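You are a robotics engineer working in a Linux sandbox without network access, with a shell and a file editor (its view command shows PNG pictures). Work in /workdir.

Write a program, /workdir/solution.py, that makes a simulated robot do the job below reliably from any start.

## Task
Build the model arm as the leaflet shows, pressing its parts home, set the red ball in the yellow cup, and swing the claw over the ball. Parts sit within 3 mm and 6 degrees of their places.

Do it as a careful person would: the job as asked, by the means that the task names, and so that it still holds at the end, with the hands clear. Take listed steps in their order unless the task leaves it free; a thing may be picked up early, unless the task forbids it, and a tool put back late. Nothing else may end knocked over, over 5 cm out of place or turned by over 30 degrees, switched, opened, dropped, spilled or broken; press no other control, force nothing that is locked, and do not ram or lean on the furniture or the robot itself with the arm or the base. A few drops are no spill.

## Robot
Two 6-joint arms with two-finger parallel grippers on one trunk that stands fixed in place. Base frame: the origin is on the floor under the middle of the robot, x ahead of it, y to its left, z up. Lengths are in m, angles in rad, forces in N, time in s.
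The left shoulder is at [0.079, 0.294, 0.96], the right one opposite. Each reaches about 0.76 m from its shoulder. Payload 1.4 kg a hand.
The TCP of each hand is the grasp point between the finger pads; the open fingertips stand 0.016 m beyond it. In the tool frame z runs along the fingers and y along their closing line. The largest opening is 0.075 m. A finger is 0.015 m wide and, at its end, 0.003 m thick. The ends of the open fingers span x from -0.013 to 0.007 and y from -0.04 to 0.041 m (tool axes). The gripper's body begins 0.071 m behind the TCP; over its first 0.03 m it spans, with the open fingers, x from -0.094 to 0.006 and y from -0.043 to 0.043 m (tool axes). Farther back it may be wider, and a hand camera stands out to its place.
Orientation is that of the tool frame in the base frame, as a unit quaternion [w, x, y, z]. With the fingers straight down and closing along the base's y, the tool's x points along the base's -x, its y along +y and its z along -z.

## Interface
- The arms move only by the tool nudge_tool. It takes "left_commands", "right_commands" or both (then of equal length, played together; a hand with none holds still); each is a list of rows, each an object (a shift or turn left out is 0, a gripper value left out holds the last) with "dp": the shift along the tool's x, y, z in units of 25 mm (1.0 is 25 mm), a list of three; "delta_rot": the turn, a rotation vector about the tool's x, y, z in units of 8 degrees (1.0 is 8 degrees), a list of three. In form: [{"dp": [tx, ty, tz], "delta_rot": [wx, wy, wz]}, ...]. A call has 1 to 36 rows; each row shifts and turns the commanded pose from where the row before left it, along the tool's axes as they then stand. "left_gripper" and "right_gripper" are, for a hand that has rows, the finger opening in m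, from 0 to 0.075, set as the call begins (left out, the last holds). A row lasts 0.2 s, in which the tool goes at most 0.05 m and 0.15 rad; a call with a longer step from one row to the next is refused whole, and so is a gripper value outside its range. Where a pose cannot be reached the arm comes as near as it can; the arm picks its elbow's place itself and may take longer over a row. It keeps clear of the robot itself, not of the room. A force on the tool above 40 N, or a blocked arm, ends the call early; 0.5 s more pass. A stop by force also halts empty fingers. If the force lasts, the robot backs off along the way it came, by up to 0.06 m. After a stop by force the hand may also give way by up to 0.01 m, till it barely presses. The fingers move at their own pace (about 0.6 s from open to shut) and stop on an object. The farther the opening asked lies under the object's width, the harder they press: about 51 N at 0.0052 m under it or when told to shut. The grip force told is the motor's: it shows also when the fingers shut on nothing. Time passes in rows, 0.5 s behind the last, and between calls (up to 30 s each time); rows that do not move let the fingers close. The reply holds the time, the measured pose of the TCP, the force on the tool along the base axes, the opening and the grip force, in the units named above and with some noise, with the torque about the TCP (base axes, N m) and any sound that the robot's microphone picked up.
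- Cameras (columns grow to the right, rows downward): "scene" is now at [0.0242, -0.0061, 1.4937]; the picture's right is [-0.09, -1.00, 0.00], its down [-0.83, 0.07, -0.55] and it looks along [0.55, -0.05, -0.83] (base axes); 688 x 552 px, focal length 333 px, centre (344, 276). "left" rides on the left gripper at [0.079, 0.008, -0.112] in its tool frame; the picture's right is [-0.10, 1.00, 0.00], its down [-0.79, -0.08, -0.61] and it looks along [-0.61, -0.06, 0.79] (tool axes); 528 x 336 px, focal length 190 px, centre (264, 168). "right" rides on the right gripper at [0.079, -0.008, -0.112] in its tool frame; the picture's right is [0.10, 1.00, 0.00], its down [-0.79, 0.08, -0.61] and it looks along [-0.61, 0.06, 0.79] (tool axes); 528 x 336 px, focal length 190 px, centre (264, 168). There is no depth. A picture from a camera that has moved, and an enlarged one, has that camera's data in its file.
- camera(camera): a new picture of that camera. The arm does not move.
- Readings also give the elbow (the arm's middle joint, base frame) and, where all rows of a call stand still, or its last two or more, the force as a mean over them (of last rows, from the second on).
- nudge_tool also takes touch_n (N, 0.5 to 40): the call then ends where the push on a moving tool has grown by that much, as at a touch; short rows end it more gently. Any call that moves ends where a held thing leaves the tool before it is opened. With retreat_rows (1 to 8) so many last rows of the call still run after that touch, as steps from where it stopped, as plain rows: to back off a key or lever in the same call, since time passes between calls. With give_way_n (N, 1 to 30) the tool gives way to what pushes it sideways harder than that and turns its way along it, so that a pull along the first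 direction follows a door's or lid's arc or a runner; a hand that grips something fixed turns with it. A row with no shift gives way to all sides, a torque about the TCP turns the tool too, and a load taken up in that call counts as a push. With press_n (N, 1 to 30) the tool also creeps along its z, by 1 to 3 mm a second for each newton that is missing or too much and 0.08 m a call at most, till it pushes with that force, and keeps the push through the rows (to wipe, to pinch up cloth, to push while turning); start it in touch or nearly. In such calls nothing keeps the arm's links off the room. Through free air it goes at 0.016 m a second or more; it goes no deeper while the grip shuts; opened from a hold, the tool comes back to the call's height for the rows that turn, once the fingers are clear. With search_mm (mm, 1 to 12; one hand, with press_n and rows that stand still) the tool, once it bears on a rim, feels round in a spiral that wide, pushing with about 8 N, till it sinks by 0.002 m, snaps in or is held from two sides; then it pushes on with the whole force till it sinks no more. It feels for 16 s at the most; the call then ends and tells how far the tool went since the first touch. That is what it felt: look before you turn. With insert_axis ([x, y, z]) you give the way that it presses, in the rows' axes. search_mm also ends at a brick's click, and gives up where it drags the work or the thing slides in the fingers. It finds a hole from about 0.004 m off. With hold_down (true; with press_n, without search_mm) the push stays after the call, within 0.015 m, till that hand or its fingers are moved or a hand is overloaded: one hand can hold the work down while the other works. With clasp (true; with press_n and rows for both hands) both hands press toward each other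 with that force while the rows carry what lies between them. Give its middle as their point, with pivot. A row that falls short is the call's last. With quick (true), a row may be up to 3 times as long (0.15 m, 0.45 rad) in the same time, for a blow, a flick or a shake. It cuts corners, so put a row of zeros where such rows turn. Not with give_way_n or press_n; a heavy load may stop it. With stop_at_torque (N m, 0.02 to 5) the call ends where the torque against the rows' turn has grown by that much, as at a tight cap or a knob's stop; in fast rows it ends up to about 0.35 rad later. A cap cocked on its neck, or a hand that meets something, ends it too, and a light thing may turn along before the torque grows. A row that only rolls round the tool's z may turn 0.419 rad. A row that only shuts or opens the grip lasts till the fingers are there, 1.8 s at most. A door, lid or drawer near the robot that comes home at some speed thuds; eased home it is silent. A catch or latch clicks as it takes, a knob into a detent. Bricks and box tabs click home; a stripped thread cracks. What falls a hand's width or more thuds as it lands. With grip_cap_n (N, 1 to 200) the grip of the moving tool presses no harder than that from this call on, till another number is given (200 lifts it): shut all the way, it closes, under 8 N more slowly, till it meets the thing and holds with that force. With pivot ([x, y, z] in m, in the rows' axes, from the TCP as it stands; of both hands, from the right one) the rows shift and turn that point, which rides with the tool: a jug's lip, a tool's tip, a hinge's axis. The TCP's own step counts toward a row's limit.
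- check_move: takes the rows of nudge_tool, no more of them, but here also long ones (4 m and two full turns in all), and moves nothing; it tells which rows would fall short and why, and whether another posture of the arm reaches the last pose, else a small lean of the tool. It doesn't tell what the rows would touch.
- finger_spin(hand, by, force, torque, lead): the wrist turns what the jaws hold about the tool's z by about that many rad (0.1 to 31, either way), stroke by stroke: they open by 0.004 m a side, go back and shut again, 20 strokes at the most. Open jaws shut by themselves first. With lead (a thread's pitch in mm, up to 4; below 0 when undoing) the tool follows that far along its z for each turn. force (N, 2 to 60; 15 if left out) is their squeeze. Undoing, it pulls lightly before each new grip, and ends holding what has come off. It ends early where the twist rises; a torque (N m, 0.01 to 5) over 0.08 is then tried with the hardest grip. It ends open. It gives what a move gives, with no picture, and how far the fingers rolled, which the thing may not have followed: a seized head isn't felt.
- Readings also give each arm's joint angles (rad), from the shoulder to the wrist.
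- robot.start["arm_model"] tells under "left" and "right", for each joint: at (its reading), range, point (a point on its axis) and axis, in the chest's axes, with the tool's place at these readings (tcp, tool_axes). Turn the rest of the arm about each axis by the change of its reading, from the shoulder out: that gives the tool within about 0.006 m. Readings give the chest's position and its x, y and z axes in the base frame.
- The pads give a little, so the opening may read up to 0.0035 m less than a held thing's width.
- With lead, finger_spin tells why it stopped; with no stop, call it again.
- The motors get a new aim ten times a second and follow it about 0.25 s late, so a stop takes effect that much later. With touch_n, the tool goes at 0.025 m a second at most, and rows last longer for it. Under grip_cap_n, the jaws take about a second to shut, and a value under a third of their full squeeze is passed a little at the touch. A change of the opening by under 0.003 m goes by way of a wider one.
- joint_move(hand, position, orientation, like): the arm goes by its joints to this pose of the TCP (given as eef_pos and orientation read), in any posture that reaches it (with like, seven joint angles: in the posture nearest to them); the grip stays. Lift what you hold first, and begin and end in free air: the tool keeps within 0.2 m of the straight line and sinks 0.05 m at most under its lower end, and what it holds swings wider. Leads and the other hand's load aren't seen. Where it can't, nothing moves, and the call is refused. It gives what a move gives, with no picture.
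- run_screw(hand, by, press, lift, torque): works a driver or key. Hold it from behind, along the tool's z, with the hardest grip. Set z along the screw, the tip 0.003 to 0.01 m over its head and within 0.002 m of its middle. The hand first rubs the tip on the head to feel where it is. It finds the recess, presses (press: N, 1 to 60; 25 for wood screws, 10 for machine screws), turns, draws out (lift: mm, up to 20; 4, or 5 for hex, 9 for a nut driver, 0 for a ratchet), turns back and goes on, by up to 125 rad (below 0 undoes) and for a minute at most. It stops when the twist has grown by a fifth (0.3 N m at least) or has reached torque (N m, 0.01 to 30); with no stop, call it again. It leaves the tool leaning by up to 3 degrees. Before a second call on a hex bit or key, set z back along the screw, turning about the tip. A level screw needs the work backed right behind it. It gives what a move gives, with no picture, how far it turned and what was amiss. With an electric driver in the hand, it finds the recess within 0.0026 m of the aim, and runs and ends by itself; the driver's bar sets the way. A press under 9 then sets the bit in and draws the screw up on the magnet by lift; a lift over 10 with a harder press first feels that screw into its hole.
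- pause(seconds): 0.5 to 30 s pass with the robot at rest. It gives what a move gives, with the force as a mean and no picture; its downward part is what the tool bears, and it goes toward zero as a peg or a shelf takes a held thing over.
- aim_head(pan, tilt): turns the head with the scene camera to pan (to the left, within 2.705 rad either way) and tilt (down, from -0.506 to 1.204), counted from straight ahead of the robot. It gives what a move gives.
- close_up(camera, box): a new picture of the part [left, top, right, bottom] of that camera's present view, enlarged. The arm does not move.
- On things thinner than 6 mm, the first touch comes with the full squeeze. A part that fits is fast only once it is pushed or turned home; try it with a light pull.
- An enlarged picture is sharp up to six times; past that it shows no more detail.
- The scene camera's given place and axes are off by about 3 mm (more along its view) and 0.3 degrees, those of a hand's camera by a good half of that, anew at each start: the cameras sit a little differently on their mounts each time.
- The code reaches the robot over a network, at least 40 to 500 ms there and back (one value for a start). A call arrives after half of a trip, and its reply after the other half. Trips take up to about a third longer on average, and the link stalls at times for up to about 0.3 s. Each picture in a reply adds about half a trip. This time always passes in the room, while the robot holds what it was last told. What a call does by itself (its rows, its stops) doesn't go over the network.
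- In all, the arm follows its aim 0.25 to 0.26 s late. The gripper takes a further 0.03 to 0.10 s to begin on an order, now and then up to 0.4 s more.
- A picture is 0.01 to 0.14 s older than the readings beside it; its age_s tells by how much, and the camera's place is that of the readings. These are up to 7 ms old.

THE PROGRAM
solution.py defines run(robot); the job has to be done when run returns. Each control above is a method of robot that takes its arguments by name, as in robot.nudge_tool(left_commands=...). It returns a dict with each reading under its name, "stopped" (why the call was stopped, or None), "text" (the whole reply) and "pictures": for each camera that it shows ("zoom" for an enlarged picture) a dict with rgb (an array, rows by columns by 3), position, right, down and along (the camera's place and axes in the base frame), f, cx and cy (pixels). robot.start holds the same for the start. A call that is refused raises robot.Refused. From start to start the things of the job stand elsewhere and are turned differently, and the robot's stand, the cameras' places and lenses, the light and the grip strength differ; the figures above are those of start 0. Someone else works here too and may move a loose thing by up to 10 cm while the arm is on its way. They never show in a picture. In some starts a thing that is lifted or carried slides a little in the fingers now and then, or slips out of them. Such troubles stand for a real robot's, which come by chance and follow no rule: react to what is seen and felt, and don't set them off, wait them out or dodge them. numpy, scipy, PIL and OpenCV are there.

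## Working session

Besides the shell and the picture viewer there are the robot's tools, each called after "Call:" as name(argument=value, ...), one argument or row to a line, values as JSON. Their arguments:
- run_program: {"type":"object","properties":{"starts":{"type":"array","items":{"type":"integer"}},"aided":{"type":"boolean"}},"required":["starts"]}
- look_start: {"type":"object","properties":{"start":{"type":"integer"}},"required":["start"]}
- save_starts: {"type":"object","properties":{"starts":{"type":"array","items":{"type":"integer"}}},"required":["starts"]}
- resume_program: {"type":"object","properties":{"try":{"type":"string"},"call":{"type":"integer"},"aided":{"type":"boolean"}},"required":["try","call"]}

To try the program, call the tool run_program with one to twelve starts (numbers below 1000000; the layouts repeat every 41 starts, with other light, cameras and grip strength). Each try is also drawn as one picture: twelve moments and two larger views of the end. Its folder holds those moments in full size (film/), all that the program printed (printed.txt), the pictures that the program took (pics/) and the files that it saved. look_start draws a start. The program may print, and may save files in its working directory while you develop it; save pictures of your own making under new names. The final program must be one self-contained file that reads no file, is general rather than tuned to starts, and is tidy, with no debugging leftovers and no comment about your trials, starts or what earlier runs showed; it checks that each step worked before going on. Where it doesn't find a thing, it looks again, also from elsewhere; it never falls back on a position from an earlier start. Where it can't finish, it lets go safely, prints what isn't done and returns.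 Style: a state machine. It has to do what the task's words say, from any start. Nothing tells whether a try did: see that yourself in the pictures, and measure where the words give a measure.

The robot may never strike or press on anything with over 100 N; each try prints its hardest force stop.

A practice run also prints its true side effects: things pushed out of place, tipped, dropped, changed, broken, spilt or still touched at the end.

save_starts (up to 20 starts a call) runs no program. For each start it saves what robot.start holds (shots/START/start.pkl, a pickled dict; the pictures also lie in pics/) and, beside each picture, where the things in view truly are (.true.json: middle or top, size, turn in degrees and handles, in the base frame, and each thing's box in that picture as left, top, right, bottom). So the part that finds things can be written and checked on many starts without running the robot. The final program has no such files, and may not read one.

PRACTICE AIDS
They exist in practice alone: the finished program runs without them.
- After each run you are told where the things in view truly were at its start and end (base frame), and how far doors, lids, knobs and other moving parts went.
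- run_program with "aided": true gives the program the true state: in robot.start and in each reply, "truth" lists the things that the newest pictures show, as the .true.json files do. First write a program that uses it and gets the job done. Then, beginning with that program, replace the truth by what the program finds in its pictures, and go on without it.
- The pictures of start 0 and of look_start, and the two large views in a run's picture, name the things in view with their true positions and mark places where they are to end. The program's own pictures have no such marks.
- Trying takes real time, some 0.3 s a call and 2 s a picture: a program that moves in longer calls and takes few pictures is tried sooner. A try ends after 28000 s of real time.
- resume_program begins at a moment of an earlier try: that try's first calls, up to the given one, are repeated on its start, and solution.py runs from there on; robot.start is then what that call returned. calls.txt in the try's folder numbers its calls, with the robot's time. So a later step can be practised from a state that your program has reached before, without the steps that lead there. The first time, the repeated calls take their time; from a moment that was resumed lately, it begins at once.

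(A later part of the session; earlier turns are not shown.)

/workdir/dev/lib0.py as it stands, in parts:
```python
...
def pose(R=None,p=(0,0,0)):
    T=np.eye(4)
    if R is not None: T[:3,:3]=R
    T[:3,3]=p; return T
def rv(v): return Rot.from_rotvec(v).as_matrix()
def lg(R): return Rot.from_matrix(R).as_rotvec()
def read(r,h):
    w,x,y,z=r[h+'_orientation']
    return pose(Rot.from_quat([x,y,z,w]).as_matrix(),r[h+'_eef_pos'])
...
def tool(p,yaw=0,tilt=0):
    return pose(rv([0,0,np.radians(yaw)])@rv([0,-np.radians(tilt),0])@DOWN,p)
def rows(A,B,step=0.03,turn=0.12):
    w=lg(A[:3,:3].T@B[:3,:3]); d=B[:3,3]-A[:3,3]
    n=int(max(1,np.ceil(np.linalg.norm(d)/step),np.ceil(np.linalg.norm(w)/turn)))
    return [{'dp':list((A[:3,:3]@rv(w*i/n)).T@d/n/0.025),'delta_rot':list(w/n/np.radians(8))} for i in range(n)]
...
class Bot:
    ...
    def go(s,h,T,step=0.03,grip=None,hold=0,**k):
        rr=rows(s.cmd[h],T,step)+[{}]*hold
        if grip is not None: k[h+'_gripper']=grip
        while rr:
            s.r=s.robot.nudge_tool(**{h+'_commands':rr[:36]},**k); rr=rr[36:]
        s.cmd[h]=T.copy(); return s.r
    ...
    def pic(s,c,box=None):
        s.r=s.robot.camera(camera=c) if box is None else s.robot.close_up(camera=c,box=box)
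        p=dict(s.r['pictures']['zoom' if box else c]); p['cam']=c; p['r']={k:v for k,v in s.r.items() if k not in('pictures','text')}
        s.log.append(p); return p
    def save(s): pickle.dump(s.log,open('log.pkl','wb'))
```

Call:
run_program(
  starts=[0],
  aided=true,
)

```text
start 0: the program ran to its end; ended at 38 s after 40 calls; force stops 0; side effects: none; picture: runs/006_start0/film.png
truly, at the start (base frame, m): arm base middle [0.517, -0.199, 0.753], turned -85.0 degrees; counterweight middle [0.419, 0.149, 0.745], turned 146.0 degrees; claw jaw middle [0.602, 0.028, 0.779], turned -90.0 degrees; counterweight middle [0.474, 0.013, 0.75], turned -90.0 degrees; claw jaw middle [0.427, 0.033, 0.757], turned 38.0 degrees; red ball middle [0.512, -0.41, 0.766], turned -107.0 degrees; arm controller middle [0.575, 0.33, 0.761], turned -90.0 degrees; blue-hub motor middle [0.606, 0.242, 0.761], turned -90.0 degrees; ball cup middle [0.545, 0.155, 0.755], turned -90.0 degrees; orange-hub motor middle [0.554, 0.239, 0.766], turned -90.0 degrees; slanted strut middle [0.608, 0.147, 0.787], turned -90.0 degrees; boom middle [0.476, 0.252, 0.767], turned -90.0 degrees; green-hub motor middle [0.472, 0.087, 0.761], turned -90.0 degrees; turntable middle [0.514, -0.154, 0.766], turned to 0.0 degrees (shut 0.0, open 100.0); arm parts board middle [0.54, 0.18, 0.774], turned -90.0 degrees; arm leaflet middle [0.745, 0.068, 0.873], turned -90.0 degrees
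truly, at the end (base frame, m): arm base middle [0.517, -0.199, 0.753], turned -85.0 degrees; counterweight middle [0.419, 0.149, 0.745], turned 146.0 degrees; claw jaw middle [0.602, 0.028, 0.779], turned -90.0 degrees; counterweight middle [0.474, 0.013, 0.75], turned -90.0 degrees; claw jaw middle [0.427, 0.033, 0.757], turned 38.0 degrees; red ball middle [0.512, -0.41, 0.766], turned -107.0 degrees; arm controller middle [0.575, 0.33, 0.761], turned -90.0 degrees; blue-hub motor middle [0.606, 0.242, 0.761], turned -90.0 degrees; ball cup middle [0.545, 0.155, 0.755], turned -90.0 degrees; orange-hub motor middle [0.554, 0.239, 0.766], turned -90.0 degrees; slanted strut middle [0.608, 0.147, 0.787], turned -90.0 degrees; boom middle [0.476, 0.252, 0.767], turned -90.0 degrees; green-hub motor middle [0.472, 0.087, 0.761], turned -90.0 degrees; turntable middle [0.514, -0.154, 0.766], turned to 0.0 degrees (shut 0.0, open 100.0); arm parts board middle [0.54, 0.18, 0.774], turned -90.0 degrees; main keyboard escape key middle [0.535, -0.489, 0.757], slid to -0.0 (shut 0.0, open 0.004)
truly, parts that move: turntable turns from 0 (shut) to 100 (open) degrees: 0 at the start, 0 to 0 on the way, 0 at the end; main keyboard escape key slides from 0 (shut) to 4 (open) mm: -0 at the start, -0 to -0 on the way, -0 at the end
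0.   0.4 -0.6] moved [-1.1 -0.8 -7.1] [-0.1, 0.1, 1.6]
0 -2 dp [-2.   0.6  1.7] dr [-0.   0.6 -0.5] moved [-3.2 -1.1 -8.9] [2.0, 0.6, 1.3]
0 -2 dp [-1.8  0.1 -0.3] dr [-0.1  0.9 -0.5] moved [ -5.   -1.6 -10.9] [2.4, 1.0, 0.9]
0 -2 dp [-1.7  0.  -1.7] dr [-0.2  1.  -0.4] moved [ -6.9  -1.7 -12.3] [3.5, 0.6, 0.0]
0 2 dp [-3.6  0.1 -1.7] dr [-0.2  1.  -0.4] moved [ -6.8  -1.6 -12.3] [0.8, 0.7, 0.6]
0 2 dp [-5.4 -0.2 -1.7] dr [-0.2  1.  -0.5] moved [ -6.6  -1.9 -12.3] [-0.3, -0.8, 1.0]
1 2 dp [-5.6 -1.3 -1.8] dr [-0.2  1.  -0.4] moved [-0.2  0.9 -0.1] [-1.2, -1.1, -1.1]
1 2 dp [-5.6 -2.7 -1.8] dr [-0.2  1.  -0.3] moved [-0.2  1.5 -0.1] [-2.5, -1.0, -0.5]
1 2 dp [-5.7 -4.2 -1.8] dr [-0.2  1.  -0.2] moved [-0.3  2.  -0.1] [-2.0, -1.6, 0.3]
1 2 dp [-6.2 -3.6 -1.7] dr [-0.1  1.   0.1] moved [-0.8  4.6  0. ] [-2.8, -1.4, -0.2]
1 -2 dp [-6.1 -1.6 -1.6] dr [-0.1  1.   0.1] moved [-0.7  4.6  0.1] [-2.2, -1.0, -0.9]
1 -2 dp [-5.8 -0.3 -1.7] dr [-0.1  1.   0.1] moved [-0.4  3.9  0. ] [-1.5, 0.3, 0.0]
1 -2 dp [-5.7  0.6 -1.6] dr [-0.2  1.  -0.1] moved [-0.3  2.8  0.1] [-1.3, 0.6, -0.5]
1 -2 dp [-5.5  2.1 -1.6] dr [-0.2  1.  -0.2] moved [-0.1  2.3  0.1] [-1.0, -0.3, -0.3]
1 -2 dp [-4.9  2.6 -1.5] dr [-0.2  0.9 -0.4] moved [0.5 0.8 0.2] [-1.1, 0.2, 0.9]
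1 -2 dp [-4.   1.8 -1.7] dr [-0.2  0.9 -0.5] moved [ 1.4 -2.   0. ] [1.1, 1.2, 0.2]
1 2 dp [-4.  -0.1 -1.7] dr [-0.2  0.9 -0.4] moved [ 1.4 -1.9  0. ] [-0.1, 0.0, 0.2]
1 2 dp [-4.3 -1.2 -1.4] dr [-0.2  0.9 -0.3] moved [ 1.1 -1.   0.3] [-1.5, -0.8, -0.8]
2 2 dp [-4.3 -1.  -3.4] dr [-0.2  0.9 -0.3] moved [0.  0.2 0. ] [-0.9, -1.1, -0.3]
2 2 dp [-4.3 -0.8 -5.3] dr [-0.2  1.  -0.2] moved [0.  0.4 0.1] [-1.1, -0.9, -1.3]
2 2 dp [-4.1 -1.2 -7.2] dr [-0.2  0.9 -0.3] moved [0.2 0.  0.2] [-1.0, 0.2, -1.0]
2 2 dp [-4.  -1.2 -9. ] dr [-0.2  0.9 -0.3] moved [0.3 0.  0.4] [-2.3, 0.0, -1.6]
2 -2 dp [-4.  -1.2 -7. ] dr [-0.2  0.9 -0.3] moved [0.3 0.  0.4] [-0.4, -0.2, -1.0]
2 -2 dp [-4.  -0.7 -4.9] dr [-0.2  0.9 -0.2] moved [0.3 0.5 0.5] [-0.1, -0.6, -0.4]
2 -2 dp [-3.8 -1.1 -2.9] dr [-0.2  0.9 -0.3] moved [0.5 0.1 0.5] [0.2, 0.0, -0.1]
2 -2 dp [-3.8 -1.2 -0.9] dr [-0.2  0.9 -0.3] moved [0.5 0.  0.5] [-0.2, -0.5, -0.2]
2 -2 dp [-3.9 -0.8  1.1] dr [-0.2  0.9 -0.2] moved [0.4 0.4 0.5] [0.6, 0.1, 0.6]
2 -2 dp [-2.6 -0.8  3. ] dr [-0.2  0.6 -0.3] moved [1.7 0.4 0.4] [0.2, 0.2, 1.0]
2 2 dp [-2.4 -0.8  1. ] dr [-0.2  0.6 -0.3] moved [1.9 0.4 0.4] [1.2, -0.7, 0.1]
2 2 dp [-2.4 -0.8 -1. ] dr [-0.2  0.6 -0.3] moved [1.9 0.4 0.4] [-0.2, -0.6, 0.1]
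```

```bash
cd /workdir; cat runs/006_start0/printed.txt
```

```text
[] 2.2682666778564453 dp [-2.5  1.8 10.6] dr [ 0.4  0.3 -1.6] [0.5, 0.3, 1.1] 2.1
still dp [ 1.4  1.7 10.9] dr [ 0.3 -0.7 -0.7] [-0.8, -0.1, 1.7] 3.0 1.0
still dp [ 1.3  1.7 10.7] dr [ 0.4 -0.7 -0.6] [-1.0, 0.5, 1.0] 3.9 0.8
still dp [ 1.2  1.7 10.6] dr [ 0.4 -0.7 -0.6] [-0.2, 0.6, 1.3] 4.8 0.8
0 2 dp [-1.   1.5  9.5] dr [ 0.3 -0.4 -0.7] moved [-0.2 -0.2 -1.1] [-2.1, -0.3, 1.0]
0 2 dp [-3.1  1.4  8.5] dr [ 0.3 -0.4 -0.6] moved [-0.3 -0.3 -2.1] [-3.1, -0.6, 1.6]
0 2 dp [-5.7  1.3  4.8] dr [ 0.1  0.2 -0.6] moved [-0.9 -0.4 -5.8] [-4.7, -0.4, -0.7]
0 2 dp [-7.8  1.   3.6] dr [ 0.   0.4 -0.6] moved [-1.  -0.7 -7. ] [-5.3, -0.5, -0.1]
0 -2 dp [-5.8  0.9  3.6] dr [ 0.   0.4 -0.6] moved [-1.  -0.8 -7. ] [-3.7, -0.8, 0.1]
0 -2 dp [-3.8  1.   3.6] dr [ 0.   0.4 -0.6] moved [-1.  -0.7 -7. ] [-2.0, -0.2, 0.0]
0 -2 dp [-1.9  0.9  3.5] dr [ 0.   0.4 -0.6] moved [-1.1 -0.8 -7.1] [-0.1, 0.1, 1.6]
0 -2 dp [-2.   0.6  1.7] dr [-0.   0.6 -0.5] moved [-3.2 -1.1 -8.9] [2.0, 0.6, 1.3]
0 -2 dp [-1.8  0.1 -0.3] dr [-0.1  0.9 -0.5] moved [ -5.   -1.6 -10.9] [2.4, 1.0, 0.9]
0 -2 dp [-1.7  0.  -1.7] dr [-0.2  1.  -0.4] moved [ -6.9  -1.7 -12.3] [3.5, 0.6, 0.0]
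0 2 dp [-3.6  0.1 -1.7] dr [-0.2  1.  -0.4] moved [ -6.8  -1.6 -12.3] [0.8, 0.7, 0.6]
0 2 dp [-5.4 -0.2 -1.7] dr [-0.2  1.  -0.5] moved [ -6.6  -1.9 -12.3] [-0.3, -0.8, 1.0]
1 2 dp [-5.6 -1.3 -1.8] dr [-0.2  1.  -0.4] moved [-0.2  0.9 -0.1] [-1.2, -1.1, -1.1]
1 2 dp [-5.6 -2.7 -1.8] dr [-0.2  1.  -0.3] moved [-0.2  1.5 -0.1] [-2.5, -1.0, -0.5]
1 2 dp [-5.7 -4.2 -1.8] dr [-0.2  1.  -0.2] moved [-0.3  2.  -0.1] [-2.0, -1.6, 0.3]
1 2 dp [-6.2 -3.6 -1.7] dr [-0.1  1.   0.1] moved [-0.8  4.6  0. ] [-2.8, -1.4, -0.2]
1 -2 dp [-6.1 -1.6 -1.6] dr [-0.1  1.   0.1] moved [-0.7  4.6  0.1] [-2.2, -1.0, -0.9]
1 -2 dp [-5.8 -0.3 -1.7] dr [-0.1  1.   0.1] moved [-0.4  3.9  0. ] [-1.5, 0.3, 0.0]
1 -2 dp [-5.7  0.6 -1.6] dr [-0.2  1.  -0.1] moved [-0.3  2.8  0.1] [-1.3, 0.6, -0.5]
1 -2 dp [-5.5  2.1 -1.6] dr [-0.2  1.  -0.2] moved [-0.1  2.3  0.1] [-1.0, -0.3, -0.3]
1 -2 dp [-4.9  2.6 -1.5] dr [-0.2  0.9 -0.4] moved [0.5 0.8 0.2] [-1.1, 0.2, 0.9]
1 -2 dp [-4.   1.8 -1.7] dr [-0.2  0.9 -0.5] moved [ 1.4 -2.   0. ] [1.1, 1.2, 0.2]
1 2 dp [-4.  -0.1 -1.7] dr [-0.2  0.9 -0.4] moved [ 1.4 -1.9  0. ] [-0.1, 0.0, 0.2]
1 2 dp [-4.3 -1.2 -1.4] dr [-0.2  0.9 -0.3] moved [ 1.1 -1.   0.3] [-1.5, -0.8, -0.8]
2 2 dp [-4.3 -1.  -3.4] dr [-0.2  0.9 -0.3] moved [0.  0.2 0. ] [-0.9, -1.1, -0.3]
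2 2 dp [-4.3 -0.8 -5.3] dr [-0.2  1.  -0.2] moved [0.  0.4 0.1] [-1.1, -0.9, -1.3]
2 2 dp [-4.1 -1.2 -7.2] dr [-0.2  0.9 -0.3] moved [0.2 0.  0.2] [-1.0, 0.2, -1.0]
2 2 dp [-4.  -1.2 -9. ] dr [-0.2  0.9 -0.3] moved [0.3 0.  0.4] [-2.3, 0.0, -1.6]
2 -2 dp [-4.  -1.2 -7. ] dr [-0.2  0.9 -0.3] moved [0.3 0.  0.4] [-0.4, -0.2, -1.0]
2 -2 dp [-4.  -0.7 -4.9] dr [-0.2  0.9 -0.2] moved [0.3 0.5 0.5] [-0.1, -0.6, -0.4]
2 -2 dp [-3.8 -1.1 -2.9] dr [-0.2  0.9 -0.3] moved [0.5 0.1 0.5] [0.2, 0.0, -0.1]
2 -2 dp [-3.8 -1.2 -0.9] dr [-0.2  0.9 -0.3] moved [0.5 0.  0.5] [-0.2, -0.5, -0.2]
2 -2 dp [-3.9 -0.8  1.1] dr [-0.2  0.9 -0.2] moved [0.4 0.4 0.5] [0.6, 0.1, 0.6]
2 -2 dp [-2.6 -0.8  3. ] dr [-0.2  0.6 -0.3] moved [1.7 0.4 0.4] [0.2, 0.2, 1.0]
2 2 dp [-2.4 -0.8  1. ] dr [-0.2  0.6 -0.3] moved [1.9 0.4 0.4] [1.2, -0.7, 0.1]
2 2 dp [-2.4 -0.8 -1. ] dr [-0.2  0.6 -0.3] moved [1.9 0.4 0.4] [-0.2, -0.6, 0.1]
```

```bash
cd /workdir; cat >> dev/lib0.py <<'E'
def Rx(a): c,s=np.cos(a),np.sin(a); return np.array([[1,0,0],[0,c,-s],[0,s,c]])
def Ry(a): c,s=np.cos(a),np.sin(a); return np.array([[c,0,s],[0,1,0],[-s,0,c]])
def Rz(a): c,s=np.cos(a),np.sin(a); return np.array([[c,-s,0],[s,c,0],[0,0,1]])
class Kin:
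    def __init__(s,start,h):
        m=start['arm_model'][h]; T=np.eye(4); s.ax=[];s.pt=[];s.rng=[]
        off=np.array(start['chest position']); off=np.array([0,0,off[2]])
        for a,p,q,rg in zip(m['axis'],m['point'],m['at'],m['range']):
            a=np.array(a);p=np.array(p)+off
            if not a.any(): continue
            a=a/np.linalg.norm(a)
            s.pt.append(T[:3,:3]@p+T[:3,3]); s.ax.append(np.round(T[:3,:3]@a)); s.rng.append(rg)
            r=rv(-q*a); T=T@pose(r,p-r@p)
        s.M=pose(np.round(T[:3,:3]@np.array(m['tool_axes']).T),T[:3,:3]@(m['tcp']+off)+T[:3,3])
        s.rng=np.array(s.rng)
    def fk(s,q,jac=False):
        T=np.eye(4);A=[];P=[]
        for a,p,x in zip(s.ax,s.pt,q):
            A.append(T[:3,:3]@a);P.append(T[:3,:3]@p+T[:3,3])
            r=rv(a*x);T=T@pose(r,p-r@p)
        T=T@s.M
        if not jac: return T
        A=np.array(A);P=np.array(P)
        return T,np.vstack([np.cross(A,T[:3,3]-P).T,A.T])
    def ik(s,T,q):
        q=np.array(q,float)
        for i in range(50):
            F,J=s.fk(q,True); e=np.r_[T[:3,3]-F[:3,3],lg(T[:3,:3]@F[:3,:3].T)]
            if np.abs(e).max()<1e-7: break
            d=np.linalg.solve(J.T@J+1e-8*np.eye(6),J.T@e); q+=d*min(1,0.3/np.abs(d).max())
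        return q
def jq(r,h): return np.delete(r[h+'_joint angles'],2)
E
cat dev/lib0.py - > solution.py <<'E'
def run(robot):
    b=Bot(robot); L=[]; rng=np.random.default_rng(0)
    print(time.time())
    H=('left','right'); K={h:Kin(robot.start,h) for h in H}
    qc={h:K[h].ik(b.cmd[h],jq(b.r,h)) for h in H}
    def step(q,n=1,hold=0):
        k={}
        for h in H:
            rr=[]
            for i in range(n):
                T=K[h].fk(qc[h]+(q[h]-qc[h])*(i+1)/n)
                rr+=rows(b.cmd[h],T,1,1); b.cmd[h]=T
            k[h+'_commands']=rr+[{}]*hold; qc[h]=q[h].copy()
        r=robot.nudge_tool(**k); b.r=r
        L.append(({h:qc[h].copy() for h in H},n,hold,{a:v for a,v in r.items() if a not in('pictures','text','truth')}))
    for (x,y,z,yaw,tilt) in [(0.50,0.22,0.90,10,15),(0.42,0.2,0.87,70,0)]:
        q0={h:K[h].ik(tool([x,y*s,z],-yaw*s,tilt),qc[h]) for h,s in zip(H,(1,-1))}
        step(q0,14); step(q0)
        for d in [.04,.004,.004,.002,.002,.001,.001,0,-.01,-.01,-.01,-.005,-.005,-.005,-.005,-.005,-.005,-.005,-.005,-.02,0,.06,0,-.06,0,.05,-.045,.04,-.035,.03,-.025]:
            step({h:qc[h]+d*np.array([1,1,-1,1,1,1]) for h in H})
        for i in range(12):
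            step({h:q0[h]+rng.uniform(-.04,.04,6) for h in H},n=int(rng.integers(1,4)))
    pickle.dump((L,{k:v for k,v in robot.start.items() if k!='pictures'}),open('log.pkl','wb'))
    print(time.time())
E
```

```text
(no output)
```

Call:
run_program(
  starts=[0,3],
  aided=true,
)

```text
start 0: the program ran to its end; ended at 97 s after 90 calls; force stops 0; side effects: none; picture: runs/007_start0/film.png
truly, at the start (base frame, m): arm base middle [0.517, -0.199, 0.753], turned -85.0 degrees; counterweight middle [0.419, 0.149, 0.745], turned 146.0 degrees; claw jaw middle [0.602, 0.028, 0.779], turned -90.0 degrees; counterweight middle [0.474, 0.013, 0.75], turned -90.0 degrees; claw jaw middle [0.427, 0.033, 0.757], turned 38.0 degrees; red ball middle [0.512, -0.41, 0.766], turned -107.0 degrees; arm controller middle [0.575, 0.33, 0.761], turned -90.0 degrees; blue-hub motor middle [0.606, 0.242, 0.761], turned -90.0 degrees; ball cup middle [0.545, 0.155, 0.755], turned -90.0 degrees; orange-hub motor middle [0.554, 0.239, 0.766], turned -90.0 degrees; slanted strut middle [0.608, 0.147, 0.787], turned -90.0 degrees; boom middle [0.476, 0.252, 0.767], turned -90.0 degrees; green-hub motor middle [0.472, 0.087, 0.761], turned -90.0 degrees; turntable middle [0.514, -0.154, 0.766], turned to 0.0 degrees (shut 0.0, open 100.0); arm parts board middle [0.54, 0.18, 0.774], turned -90.0 degrees; arm leaflet middle [0.745, 0.068, 0.873], turned -90.0 degrees
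truly, at the end (base frame, m): arm base middle [0.517, -0.199, 0.753], turned -85.0 degrees; counterweight middle [0.419, 0.149, 0.745], turned 146.0 degrees; claw jaw middle [0.602, 0.028, 0.779], turned -90.0 degrees; counterweight middle [0.474, 0.013, 0.75], turned -90.0 degrees; claw jaw middle [0.427, 0.033, 0.757], turned 38.0 degrees; red ball middle [0.512, -0.41, 0.766], turned -107.0 degrees; arm controller middle [0.575, 0.33, 0.761], turned -90.0 degrees; blue-hub motor middle [0.606, 0.242, 0.761], turned -90.0 degrees; ball cup middle [0.545, 0.155, 0.755], turned -90.0 degrees; orange-hub motor middle [0.554, 0.239, 0.766], turned -90.0 degrees; slanted strut middle [0.608, 0.147, 0.787], turned -90.0 degrees; boom middle [0.476, 0.252, 0.767], turned -90.0 degrees; green-hub motor middle [0.472, 0.087, 0.761], turned -90.0 degrees; turntable middle [0.514, -0.154, 0.766], turned to 0.0 degrees (shut 0.0, open 100.0); arm parts board middle [0.54, 0.18, 0.774], turned -90.0 degrees; arm leaflet middle [0.745, 0.068, 0.873], turned -90.0 degrees
truly, parts that move: turntable turns from 0 (shut) to 100 (open) degrees: 0 at the start, 0 to 0 on the way, 0 at the end; main keyboard escape key slides from 0 (shut) to 4 (open) mm: -0 at the start, -0 to -0 on the way, -0 at the end; main keyboard grave key slides from 0 (shut) to 4 (open) mm: -0 at the start, -0 to -0 on the way, -0 at the end
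1797869582.9109693
1797869680.323932

start 3: the program ran to its end; ended at 111 s after 90 calls; force stops 0; side effects: none; picture: runs/007_start3/film.png
truly, at the start (base frame, m): arm base middle [0.397, -0.301, 0.753], turned -88.0 degrees; counterweight middle [0.349, 0.01, 0.75], turned 15.0 degrees; claw jaw middle [0.452, -0.072, 0.779], turned -90.0 degrees; counterweight middle [0.258, 0.045, 0.745], turned 39.0 degrees; claw jaw middle [0.439, -0.021, 0.756], turned -174.0 degrees; red ball middle [0.404, -0.518, 0.766], turned -89.0 degrees; arm controller middle [0.425, 0.23, 0.761], turned -90.0 degrees; blue-hub motor middle [0.456, 0.142, 0.761], turned -90.0 degrees; ball cup middle [0.336, -0.077, 0.755], turned -17.0 degrees; orange-hub motor middle [0.407, 0.135, 0.766], turned -81.0 degrees; slanted strut middle [0.458, 0.047, 0.787], turned -90.0 degrees; boom middle [0.326, 0.152, 0.767], turned -90.0 degrees; green-hub motor middle [0.276, -0.287, 0.756], turned -99.0 degrees; arm parts board middle [0.39, 0.08, 0.774], turned -90.0 degrees; turntable middle [0.395, -0.256, 0.766], turned to 0.0 degrees (shut 0.0, open 100.0); arm leaflet middle [0.595, -0.032, 0.873], turned -90.0 degrees
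truly, at the end (base frame, m): arm base middle [0.397, -0.301, 0.753], turned -88.0 degrees; counterweight middle [0.349, 0.01, 0.75], turned 15.0 degrees; claw jaw middle [0.452, -0.072, 0.779], turned -90.0 degrees; counterweight middle [0.258, 0.045, 0.745], turned 39.0 degrees; claw jaw middle [0.439, -0.021, 0.756], turned -174.0 degrees; arm controller middle [0.425, 0.23, 0.761], turned -90.0 degrees; blue-hub motor middle [0.456, 0.142, 0.761], turned -90.0 degrees; ball cup middle [0.336, -0.077, 0.755], turned -17.0 degrees; orange-hub motor middle [0.407, 0.135, 0.766], turned -81.0 degrees; slanted strut middle [0.458, 0.047, 0.787], turned -90.0 degrees; boom middle [0.326, 0.152, 0.767], turned -90.0 degrees; green-hub motor middle [0.276, -0.287, 0.756], turned -99.0 degrees; turntable middle [0.395, -0.256, 0.766], turned to 0.0 degrees (shut 0.0, open 100.0); arm parts board middle [0.39, 0.08, 0.774], turned -90.0 degrees; link lead second plug middle [0.56, 0.214, 0.744], turned 163.0 degrees; arm leaflet middle [0.595, -0.032, 0.873], turned -90.0 degrees
truly, parts that move: turntable turns from 0 (shut) to 100 (open) degrees: 0 at the start, 0 to 0 on the way, 0 at the end
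1797869582.9228172
1797869689.6024606
```

```bash
cd /workdir; cat > dev/an1.py <<'E'
import sys; sys.path.insert(0,'dev')
from lib0 import *
np.set_printoptions(precision=1,suppress=True,linewidth=200)
for s in (0,3):
  L,st=pickle.load(open(f'runs/007_start{s}/log.pkl','rb'))
  for h in ('right','left'):
    K=Kin(st,h); D=[];TAU=[];prev=None;E=[];DQ=[]
    for i,(qc,n,hold,r) in enumerate(L):
        q=jq(r,h); T=read(r,h); q2=K.ik(T,q); F,J=K.fk(q,True)
        tau=J.T@np.r_[r[h+'_force'],r[h+'_ft_torque']]
        D.append(qc[h]-q);TAU.append(tau);E.append(q2-q); DQ.append(q-prev if prev is not None else q*0)
        if s==0 and h=='right' and i<45: print(i,n,'cmd-q',1000*(qc[h]-q),'dq',1000*DQ[-1],'tau*10',tau*10)
        prev=q
    D=np.array(D);TAU=np.array(TAU);DQ=np.array(DQ)
    print(s,h,'ik-q mean/std',1000*np.mean(E,0),1000*np.std(E,0))
    print('  kp',np.array([np.polyfit(D[:,j],TAU[:,j],1)[0] for j in range(6)]),'off*10',10*np.array([np.polyfit(D[:,j],TAU[:,j],1)[1] for j in range(6)]))
    for a in (slice(1,45),slice(46,90)):
      for sg in (1,-1):
        print('  ',sg,' '.join('%6.1f+-%.1f'%(1000*D[a][DQ[a][:,j]*sg>0.003,j].mean(),1000*D[a][DQ[a][:,j]*sg>0.003,j].std()) for j in range(6)))
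E
python3 dev/an1.py
```

```text
0 14 cmd-q [ -5.2  23.6 -15.9 -27.9 -17.8 -13.9] dq [0. 0. 0. 0. 0. 0.] tau*10 [ 1.3  3.9 18.  16.5  0.1  0.6]
1 1 cmd-q [ -3.2  23.6 -15.9 -27.9 -17.8 -11.9] dq [-2.  0.  0.  0.  0. -2.] tau*10 [ 1.5  8.3 20.7 16.8 -0.1  0.9]
2 1 cmd-q [  4.8  27.6 -25.9   9.1  19.2  14.1] dq [ 32.  36. -30.   3.   3.  14.] tau*10 [-4.  11.1 22.8 16.7  1.1 -0.8]
3 1 cmd-q [  8.8  31.6 -27.9  15.1  21.2  16.1] dq [ 0.  0. -2. -2.  2.  2.] tau*10 [-0.6  8.1 19.6 15.1 -0.2 -0.8]
4 1 cmd-q [  7.8  21.6 -14.9  15.1  23.2  18.1] dq [  5.  14. -17.   4.   2.   2.] tau*10 [-2.1  9.5 24.2 19.1  0.2 -0.8]
5 1 cmd-q [  7.8  23.6 -16.9  17.1  23.2  18.1] dq [2. 0. 0. 0. 2. 2.] tau*10 [-1.2  8.4 19.8 15.1 -0.3 -0.7]
6 1 cmd-q [  6.8  25.6 -18.9  19.1  22.2  10.1] dq [ 3.  0.  0.  0.  3. 10.] tau*10 [-4.5  8.  19.3 15.1  1.1 -1.3]
7 1 cmd-q [  5.8  26.6 -17.9  20.1  21.2  11.1] dq [ 2.  0. -2.  0.  2.  0.] tau*10 [-5.   9.  21.7 16.8  1.3 -0.9]
8 1 cmd-q [  6.8  27.6 -18.9  21.1  22.2  12.1] dq [0. 0. 0. 0. 0. 0.] tau*10 [-5.1  6.  18.9 15.6  1.6 -1.3]
9 1 cmd-q [  6.8  25.6 -18.9  21.1  22.2  12.1] dq [0. 2. 0. 0. 0. 0.] tau*10 [-6.8  8.4 22.5 18.   1.7 -1.4]
10 1 cmd-q [-1.2 17.6 -8.9 11.1 14.2  2.1] dq [-2. -2.  0.  0. -2.  0.] tau*10 [-4.7  3.2 14.4 12.7  1.1 -0.4]
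11 1 cmd-q [-8.2  7.6 -0.9  3.1  4.2 -7.9] dq [-3.  0.  2. -2.  0.  0.] tau*10 [ 0.5 -0.   4.2  4.5 -0.2 -0.1]
12 1 cmd-q [ -5.2  -2.4   7.1  -6.9  -3.8 -14.9] dq [-13.   0.   2.   0.  -2.  -3.] tau*10 [ 1.1 -2.4 -3.4 -1.9 -0.4  0.5]
13 1 cmd-q [ -5.2  -5.4  12.1 -11.9  -7.8 -15.9] dq [-5. -2.  0.  0. -1. -4.] tau*10 [ 3.7 -5.4 -8.2 -5.2 -1.4  1.2]
14 1 cmd-q [ -7.2 -10.4  14.1 -14.9 -12.8 -17.9] dq [-3.  0.  3. -2.  0. -3.] tau*10 [  2.2  -5.9 -14.9 -11.5  -0.9   1.1]
15 1 cmd-q [ -5.2 -15.4  19.1 -19.9 -17.8 -11.9] dq [ -7.   0.   0.   0.   0. -11.] tau*10 [  1.2  -4.3 -10.3  -7.6   0.4   0.5]
16 1 cmd-q [ -8.2 -19.4   6.1 -16.9 -18.8 -14.9] dq [-2. -1. 18. -8. -4. -2.] tau*10 [  1.6  -5.4 -17.1 -13.9   0.3   0.6]
17 1 cmd-q [ -8.2 -24.4  11.1 -21.9 -21.8 -16.9] dq [-5.  0.  0.  0. -2. -3.] tau*10 [  3.9  -4.  -12.3  -9.6  -1.1   1.1]
18 1 cmd-q [ -6.2 -29.4   2.1 -13.9 -16.8 -10.9] dq [ -7.   0.  14. -13. -10. -11.] tau*10 [ -0.   -7.4 -17.2 -12.8   0.7   0.1]
19 1 cmd-q [ -9.2 -34.4   7.1 -18.9 -21.8 -15.9] dq [-2.  0.  0.  0.  0.  0.] tau*10 [  5.2  -0.3 -11.4 -11.5  -1.6   1. ]
20 1 cmd-q [ -5.2 -37.4  12.1 -18.9 -19.8 -13.9] dq [-9. -2.  0. -5. -7. -7.] tau*10 [ -1.4  -2.4 -17.8 -16.3   0.8   0.8]
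21 1 cmd-q [ -6.2 -38.4  18.1 -26.9 -23.8 -14.9] dq [-19. -19.  14. -12. -16. -19.] tau*10 [  4.3  -6.1 -20.3 -16.7  -1.6   1.6]
22 1 cmd-q [ -4.2 -36.4  18.1 -26.9 -18.8 -13.9] dq [-2. -2.  0.  0. -5. -1.] tau*10 [  1.9  -4.  -19.  -16.4  -0.2   0.9]
23 1 cmd-q [  2.8  18.6 -21.9  24.1  29.2  19.1] dq [ 53.   5. -20.   9.  12.  27.] tau*10 [-1.8  8.  16.  11.   0.2 -0.7]
24 1 cmd-q [  1.8  18.6 -21.9  21.1  20.2  10.1] dq [1. 0. 0. 3. 9. 9.] tau*10 [-2.6  5.6 16.  12.7  0.5 -0.4]
25 1 cmd-q [  0.8 -36.4  10.1 -21.9 -27.8 -20.9] dq [-59.  -5.  28. -17. -12. -29.] tau*10 [ -3.9  -5.5 -20.8 -17.2   1.5   0.5]
26 1 cmd-q [  0.8 -36.4  10.1 -19.9 -20.8 -13.9] dq [ 0.  0.  0. -2. -7. -7.] tau*10 [ -0.4  -6.  -19.2 -15.3   0.9   0.3]
27 1 cmd-q [  3.8   9.6 -13.9  21.1  24.2  21.1] dq [ 47.   4. -26.   9.   5.  15.] tau*10 [-2.9  8.8 17.7 12.4  1.2 -0.9]
28 1 cmd-q [ -1.2 -31.4  20.1 -19.9 -15.8 -18.9] dq [-40.  -4.  11.  -4.  -5.  -5.] tau*10 [ -0.7  -7.8 -21.  -16.3  -0.    0.8]
29 1 cmd-q [  0.8   4.6 -15.9  16.1  19.2  16.1] dq [38.  4. -4.  4.  5.  5.] tau*10 [ 0.2  9.  13.7  8.3 -0.7 -0.2]
30 1 cmd-q [ -5.2 -26.4  14.1 -14.9 -10.8 -15.9] dq [-29.  -4.   5.  -4.  -5.  -3.] tau*10 [ -1.3  -3.9 -15.6 -13.3   0.6   0.6]
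31 1 cmd-q [  5.8  -0.4 -12.9  11.1  16.2  14.1] dq [19.  4. -3.  4.  3.  0.] tau*10 [-0.2  3.5  9.   6.8 -0.1 -0.1]
32 1 cmd-q [-10.2 -23.4   9.1  -9.9  -7.8 -10.9] dq [-9. -2.  3. -4. -1.  0.] tau*10 [  4.3  -5.  -12.6  -9.5  -1.9   0.7]
33 2 cmd-q [  6.4  16.   -7.5  29.9  24.4 -15.7] dq [ 13.   0.  -1.  16.  14. -14.] tau*10 [ 0.3 -3.4  1.1  2.6 -0.8  0.2]
34 3 cmd-q [ -2.4 -40.1 -16.    5.8   9.9  17.3] dq [ -6.   0. -25.   3.   1.  16.] tau*10 [ 2.6  9.2  4.9 -0.6 -1.2  0.1]
35 3 cmd-q [ -5.1 -27.6  15.8  -4.8 -14.    4. ] dq [ 0. -4. 16. -1. -3.  3.] tau*10 [  5.4  -7.6 -17.7 -13.6  -1.3   0.1]
36 3 cmd-q [ -4.8  26.8 -18.8  -2.  -21.1  14.7] dq [  0.   6.  -5.   5. -11.  17.] tau*10 [-0.   5.3 13.2 10.5  1.2 -0.5]
37 3 cmd-q [ -2.1  19.3 -18.5 -21.7   2.5 -17. ] dq [  2.   0.   0. -26.   2. -19.] tau*10 [ 0.1  5.5 13.9 11.4 -0.1  0.8]
38 1 cmd-q [-6.7  7.9 11.2  9.4 25.5  7.1] dq [-23.  -2.  26.   0.  21.   0.] tau*10 [-0.3 -6.4 -7.2 -3.8 -0.5 -0.5]
39 3 cmd-q [ 3.6 -0.1 -1.1  7.3  5.9 12. ] dq [21.  0.  1.  0.  2. 12.] tau*10 [-0.4 -0.1  1.7  1.6  0.5 -0.5]
40 3 cmd-q [  7.3  25.2 -21.   27.9  18.4  11.9] dq [ 35.   9. -31.  24.   0.   9.] tau*10 [ 1.8 11.9 23.4 16.3 -1.  -0.1]
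41 3 cmd-q [ -7.8  18.1 -10.7   1.7  -1.7 -20.6] dq [-28.   5. -19.   7.  -2. -31.] tau*10 [ 1.4  5.2 16.2 13.5 -0.4  0.6]
42 3 cmd-q [ -9.8 -24.9  15.5  15.4  -5.9   1.8] dq [-28.  -4.   5.   5.   0.  -4.] tau*10 [ 5.2 -0.9 -9.5 -9.8 -1.8  0.5]
43 3 cmd-q [  2.2  10.4  13.9 -26.8 -15.8  11.6] dq [ 27.   2.  12. -12.  -2.  35.] tau*10 [ 0.5 -1.5 -0.7  0.8  0.6 -0.8]
44 2 cmd-q [ -5.7  18.4 -26.5  16.  -15.6  10.5] dq [-4.  0. -1.  0.  0.  2.] tau*10 [ 1.   4.3 10.3  8.1  0.7 -0.9]
0 right ik-q mean/std [-0.  -0.1 -0.6  0.6 -0.1  0.1] [0.7 1.2 1.6 1.4 0.9 1.1]
  kp [-38.6  18.9 -88.4  36.3   0.3   0.1] off*10 [-0.7  2.2 -1.9 -0.8 -0.  -0.1]
   1    4.7+-2.2   16.9+-9.5   12.5+-4.9   15.1+-9.4   22.6+-3.8   14.4+-3.5
   -1   -5.7+-2.8  -30.8+-5.1  -17.2+-4.4  -19.1+-5.2  -19.0+-4.4  -14.7+-5.4
   1    2.2+-2.3   11.9+-13.4   12.9+-4.4   22.6+-3.9   20.9+-4.5   13.9+-3.0
   -1   -8.5+-2.0  -34.4+-2.5  -20.1+-6.6  -20.1+-3.7  -20.3+-4.5  -18.4+-2.7
0 left ik-q mean/std [ 0.2 -0.  -0.9  1.1  0.1  0.1] [0.8 1.1 1.7 1.5 0.9 0.9]
  kp [-30.2  19.4 -88.   39.6   0.1  -0.6] off*10 [-0.4  2.3 -1.8 -0.8 -0.3 -0. ]
   1    5.5+-2.4   24.8+-8.5   14.0+-4.7   20.9+-5.4   18.8+-6.7   16.4+-2.9
   -1   -7.2+-3.1  -28.8+-7.4  -20.4+-8.3  -20.1+-4.4  -20.1+-5.8  -17.7+-2.6
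   1    2.6+-2.6   15.1+-4.8   16.0+-4.3   20.2+-4.1   20.8+-5.5   13.7+-5.5
   -1  -10.4+-2.3  -33.6+-2.8  -17.6+-3.9  -19.2+-5.0  -22.3+-5.9  -20.1+-3.2
3 right ik-q mean/std [-0.2 -0.2 -0.6  1.   0.1 -0.1] [0.8 1.1 1.4 1.3 1.  1. ]
  kp [-33.3  21.9 -85.9  43.    1.   -0.3] off*10 [-0.5  2.7  0.6 -0.2 -0.1 -0.1]
   1    7.2+-2.6   24.1+-3.0   17.5+-6.3   18.6+-9.5   16.7+-6.6   14.4+-3.4
   -1   -7.3+-3.2  -32.6+-7.1  -22.3+-6.1  -22.4+-4.8  -17.9+-3.9  -15.3+-5.1
   1    5.3+-2.8   21.2+-8.8   16.0+-8.1   20.9+-3.2   16.7+-4.4   13.4+-3.2
   -1  -10.8+-2.3  -37.2+-2.6  -18.5+-3.5  -22.0+-3.3  -21.0+-3.4  -19.5+-3.4
3 left ik-q mean/std [-0.1 -0.2 -0.4  0.6 -0.2  0. ] [0.7 1.1 1.5 1.4 1.1 1.1]
  kp [-26.1  18.3 -79.8  38.9   1.5  -0.8] off*10 [-0.3  2.7  0.   0.1 -0.3 -0.1]
   1    6.8+-2.7   21.7+-5.1   15.2+-4.8   17.7+-7.6   17.5+-3.6   15.6+-2.4
   -1   -9.1+-2.6  -32.0+-4.0  -22.6+-5.8  -23.3+-5.5  -18.5+-3.6  -15.5+-2.6
   1    3.4+-3.0   12.6+-6.7   18.4+-3.0   17.3+-4.7   17.6+-3.8   12.3+-6.2
   -1  -11.9+-2.8  -34.6+-5.0  -16.2+-4.2  -16.8+-10.9  -18.9+-3.0  -16.7+-2.9
```

```bash
cd /workdir; cat >> dev/lib0.py <<'E'
def proj(p,X):
    d=np.array(X)-p['position']; z=d@p['along']
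    return np.stack([p['cx']+p['f']*(d@p['right'])/z, p['cy']+p['f']*(d@p['down'])/z],-1)
E
cat dev/lib0.py - > solution.py <<'E'
def run(robot):
    b=Bot(robot)
    tr={}
    for t in robot.start['truth']: tr.setdefault(t['name'],[]).append(t)
    def look(h,X,yaw,tilt,up=0.07,w=88):
        X=np.array(X); T=tool(X+[0,0,up],yaw,tilt); T[2,3]=max(T[2,3],0.86)
        r=b.go(h,T,hold=1)
        p=b.pic(h); u,v=proj(p,X); hh=w*336//528
        u=int(np.clip(u,w,528-w)); v=int(np.clip(v,hh,336-hh))
        b.pic(h,[u-w,v-hh,u+w,v+hh])
    b.go('right',tool([0.25,-0.5,0.97]))
    for n in ['arm controller','orange-hub motor','ball cup','slanted strut','boom','green-hub motor']:
        for yaw,tilt in((-20,25),(-70,10)):
            look('left',tr[n][0]['centre'],yaw,tilt,w=110 if n=='boom' else 80)
    b.go('left',tool([0.25,0.5,0.97]))
    for t in tr['claw jaw']+tr['counterweight'][1:]:
        for yaw,tilt in((15,30),(65,30)):
            look('right',t['centre'],yaw,tilt,w=66)
    for X in (tr['turntable'][0]['centre'],[0.52,-0.3,0.76]):
      for yaw,tilt in((15,20),(65,10),(-40,10)):
        look('right',X,yaw,tilt,w=110)
    for p in b.log: del p['rgb']
    b.save()
E
```

```text
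(no output)
```

Call:
run_program(
  starts=[0],
  aided=true,
)

```text
start 0: the program ran to its end; ended at 86 s after 74 calls; force stops 0; side effects: none; picture: runs/008_start0/film.png
truly, at the start (base frame, m): arm base middle [0.517, -0.199, 0.753], turned -85.0 degrees; counterweight middle [0.419, 0.149, 0.745], turned 146.0 degrees; claw jaw middle [0.602, 0.028, 0.779], turned -90.0 degrees; counterweight middle [0.474, 0.013, 0.75], turned -90.0 degrees; claw jaw middle [0.427, 0.033, 0.757], turned 38.0 degrees; red ball middle [0.512, -0.41, 0.766], turned -107.0 degrees; arm controller middle [0.575, 0.33, 0.761], turned -90.0 degrees; blue-hub motor middle [0.606, 0.242, 0.761], turned -90.0 degrees; ball cup middle [0.545, 0.155, 0.755], turned -90.0 degrees; orange-hub motor middle [0.554, 0.239, 0.766], turned -90.0 degrees; slanted strut middle [0.608, 0.147, 0.787], turned -90.0 degrees; boom middle [0.476, 0.252, 0.767], turned -90.0 degrees; green-hub motor middle [0.472, 0.087, 0.761], turned -90.0 degrees; turntable middle [0.514, -0.154, 0.766], turned to 0.0 degrees (shut 0.0, open 100.0); arm parts board middle [0.54, 0.18, 0.774], turned -90.0 degrees; arm leaflet middle [0.745, 0.068, 0.873], turned -90.0 degrees
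truly, at the end (base frame, m): arm base middle [0.517, -0.199, 0.753], turned -85.0 degrees; counterweight middle [0.419, 0.149, 0.745], turned 146.0 degrees; claw jaw middle [0.602, 0.028, 0.779], turned -90.0 degrees; counterweight middle [0.474, 0.013, 0.75], turned -90.0 degrees; claw jaw middle [0.427, 0.033, 0.757], turned 38.0 degrees; red ball middle [0.512, -0.41, 0.766], turned -107.0 degrees; arm controller middle [0.575, 0.33, 0.761], turned -90.0 degrees; blue-hub motor middle [0.606, 0.242, 0.761], turned -90.0 degrees; ball cup middle [0.545, 0.155, 0.755], turned -90.0 degrees; orange-hub motor middle [0.554, 0.239, 0.766], turned -90.0 degrees; slanted strut middle [0.608, 0.147, 0.787], turned -90.0 degrees; boom middle [0.476, 0.252, 0.767], turned -90.0 degrees; green-hub motor middle [0.472, 0.087, 0.761], turned -90.0 degrees; turntable middle [0.514, -0.154, 0.766], turned to 0.0 degrees (shut 0.0, open 100.0); main keyboard first control key middle [0.437, -0.519, 0.757], slid to -0.0 (shut 0.0, open 0.004); main keyboard grave key middle [0.509, -0.496, 0.757], slid to -0.0 (shut 0.0, open 0.004)
truly, parts that move: turntable turns from 0 (shut) to 100 (open) degrees: 0 at the start, 0 to 0 on the way, 0 at the end; main keyboard first control key slides from 0 (shut) to 4 (open) mm: -0 at the start, -0 to -0 on the way, -0 at the end; main keyboard first shift key slides from 0 (shut) to 4 (open) mm: -0 at the start, -0 to -0 on the way, -0 at the end; main keyboard letter z key slides from 0 (shut) to 4 (open) mm: -0 at the start, -0 to -0 on the way, -0 at the end; main keyboard escape key slides from 0 (shut) to 4 (open) mm: -0 at the start, -0 to -0 on the way, -0 at the end; main keyboard tab key slides from 0 (shut) to 4 (open) mm: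 -0 at the start, -0 to -0 on the way, -0 at the end; main keyboard caps lock key slides from 0 (shut) to 4 (open) mm: -0 at the start, -0 to -0 on the way, -0 at the end; main keyboard grave key slides from 0 (shut) to 4 (open) mm: -0 at the start, -0 to -0 on the way, -0 at the end
```

```bash
cd /workdir; ls runs/008_start0/pics | grep png | tr '\n' ' '; cat > dev/mont.py <<'E'
import sys,cv2,numpy as np
def mont(ims,cols,scale=1.0,out='/tmp/m.png'):
    ims=[cv2.imread(i) if isinstance(i,str) else i for i in ims]
    H=max(i.shape[0] for i in ims);W=max(i.shape[1] for i in ims)
    ims=[cv2.copyMakeBorder(i,0,H-i.shape[0],0,W-i.shape[1],0) for i in ims]
    while len(ims)%cols: ims.append(ims[0]*0)
    m=np.vstack([np.hstack(ims[i:i+cols]) for i in range(0,len(ims),cols)])
    if scale!=1: m=cv2.resize(m,None,fx=scale,fy=scale,interpolation=cv2.INTER_AREA if scale<1 else cv2.INTER_CUBIC)
    cv2.imwrite(out,m)
if __name__=='__main__': mont(sys.argv[3:],int(sys.argv[1]),float(sys.argv[2]))
E
python3 dev/mont.py 3 1 $(ls runs/008_start0/pics/*zoom.png | head -12)
```

```text
000_left.png 000_right.png 000_scene.png 004_left.png 005_zoom.png 007_left.png 008_zoom.png 011_left.png 012_zoom.png 014_left.png 015_zoom.png 018_left.png 019_zoom.png 021_left.png 022_zoom.png 025_left.png 026_zoom.png 028_left.png 029_zoom.png 031_left.png 033_zoom.png 035_left.png 036_zoom.png 039_left.png 040_zoom.png 042_left.png 043_zoom.png 047_right.png 049_zoom.png 051_right.png 052_zoom.png 055_right.png 056_zoom.png 058_right.png 059_zoom.png 062_right.png 063_zoom.png 065_right.png 066_zoom.png 069_right.png 070_zoom.png 072_right.png 073_zoom.png 076_right.png 077_zoom.png 079_right.png 080_zoom.png 083_right.png 084_zoom.png 086_right.png 087_zoom.png 
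```

View /tmp/m.png

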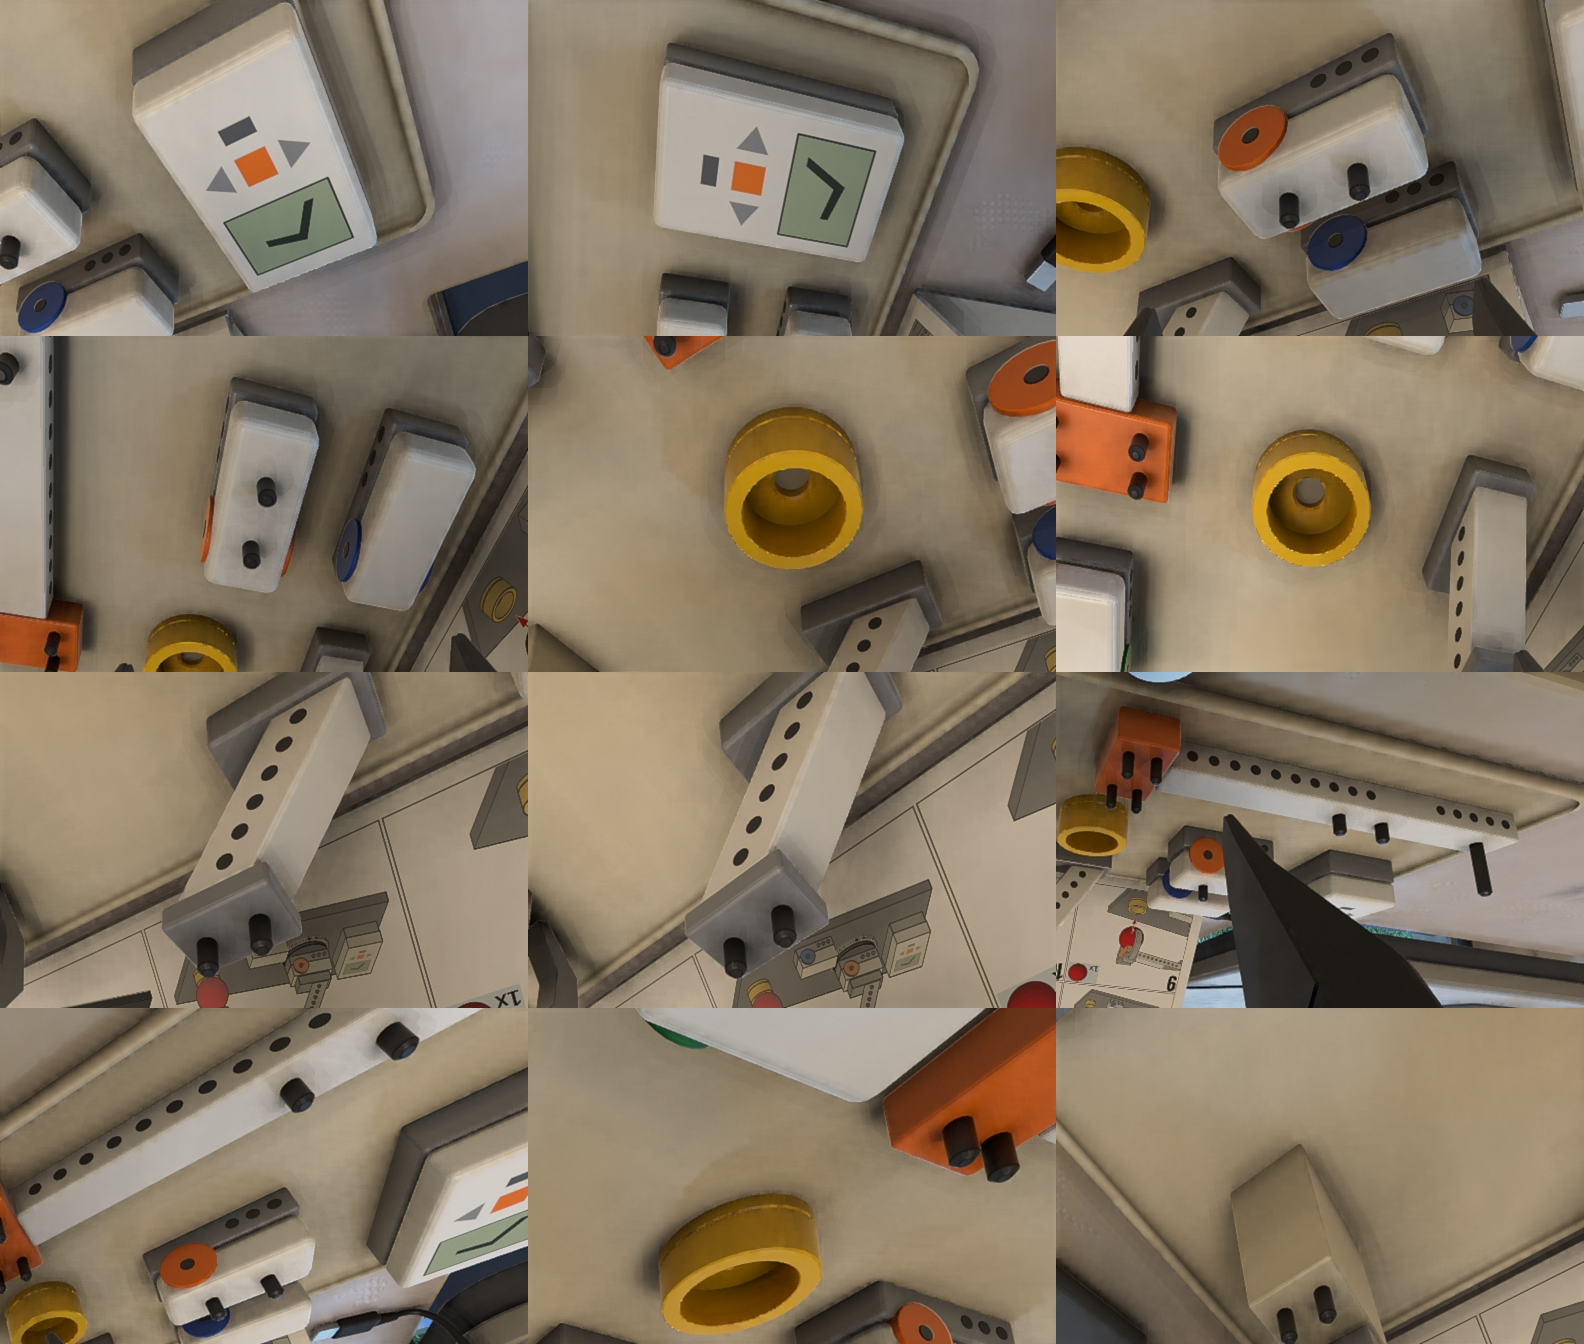

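```bash
cd /workdir; python3 dev/mont.py 3 1 $(ls runs/008_start0/pics/*zoom.png | tail -12)
```

```text
(no output)
```

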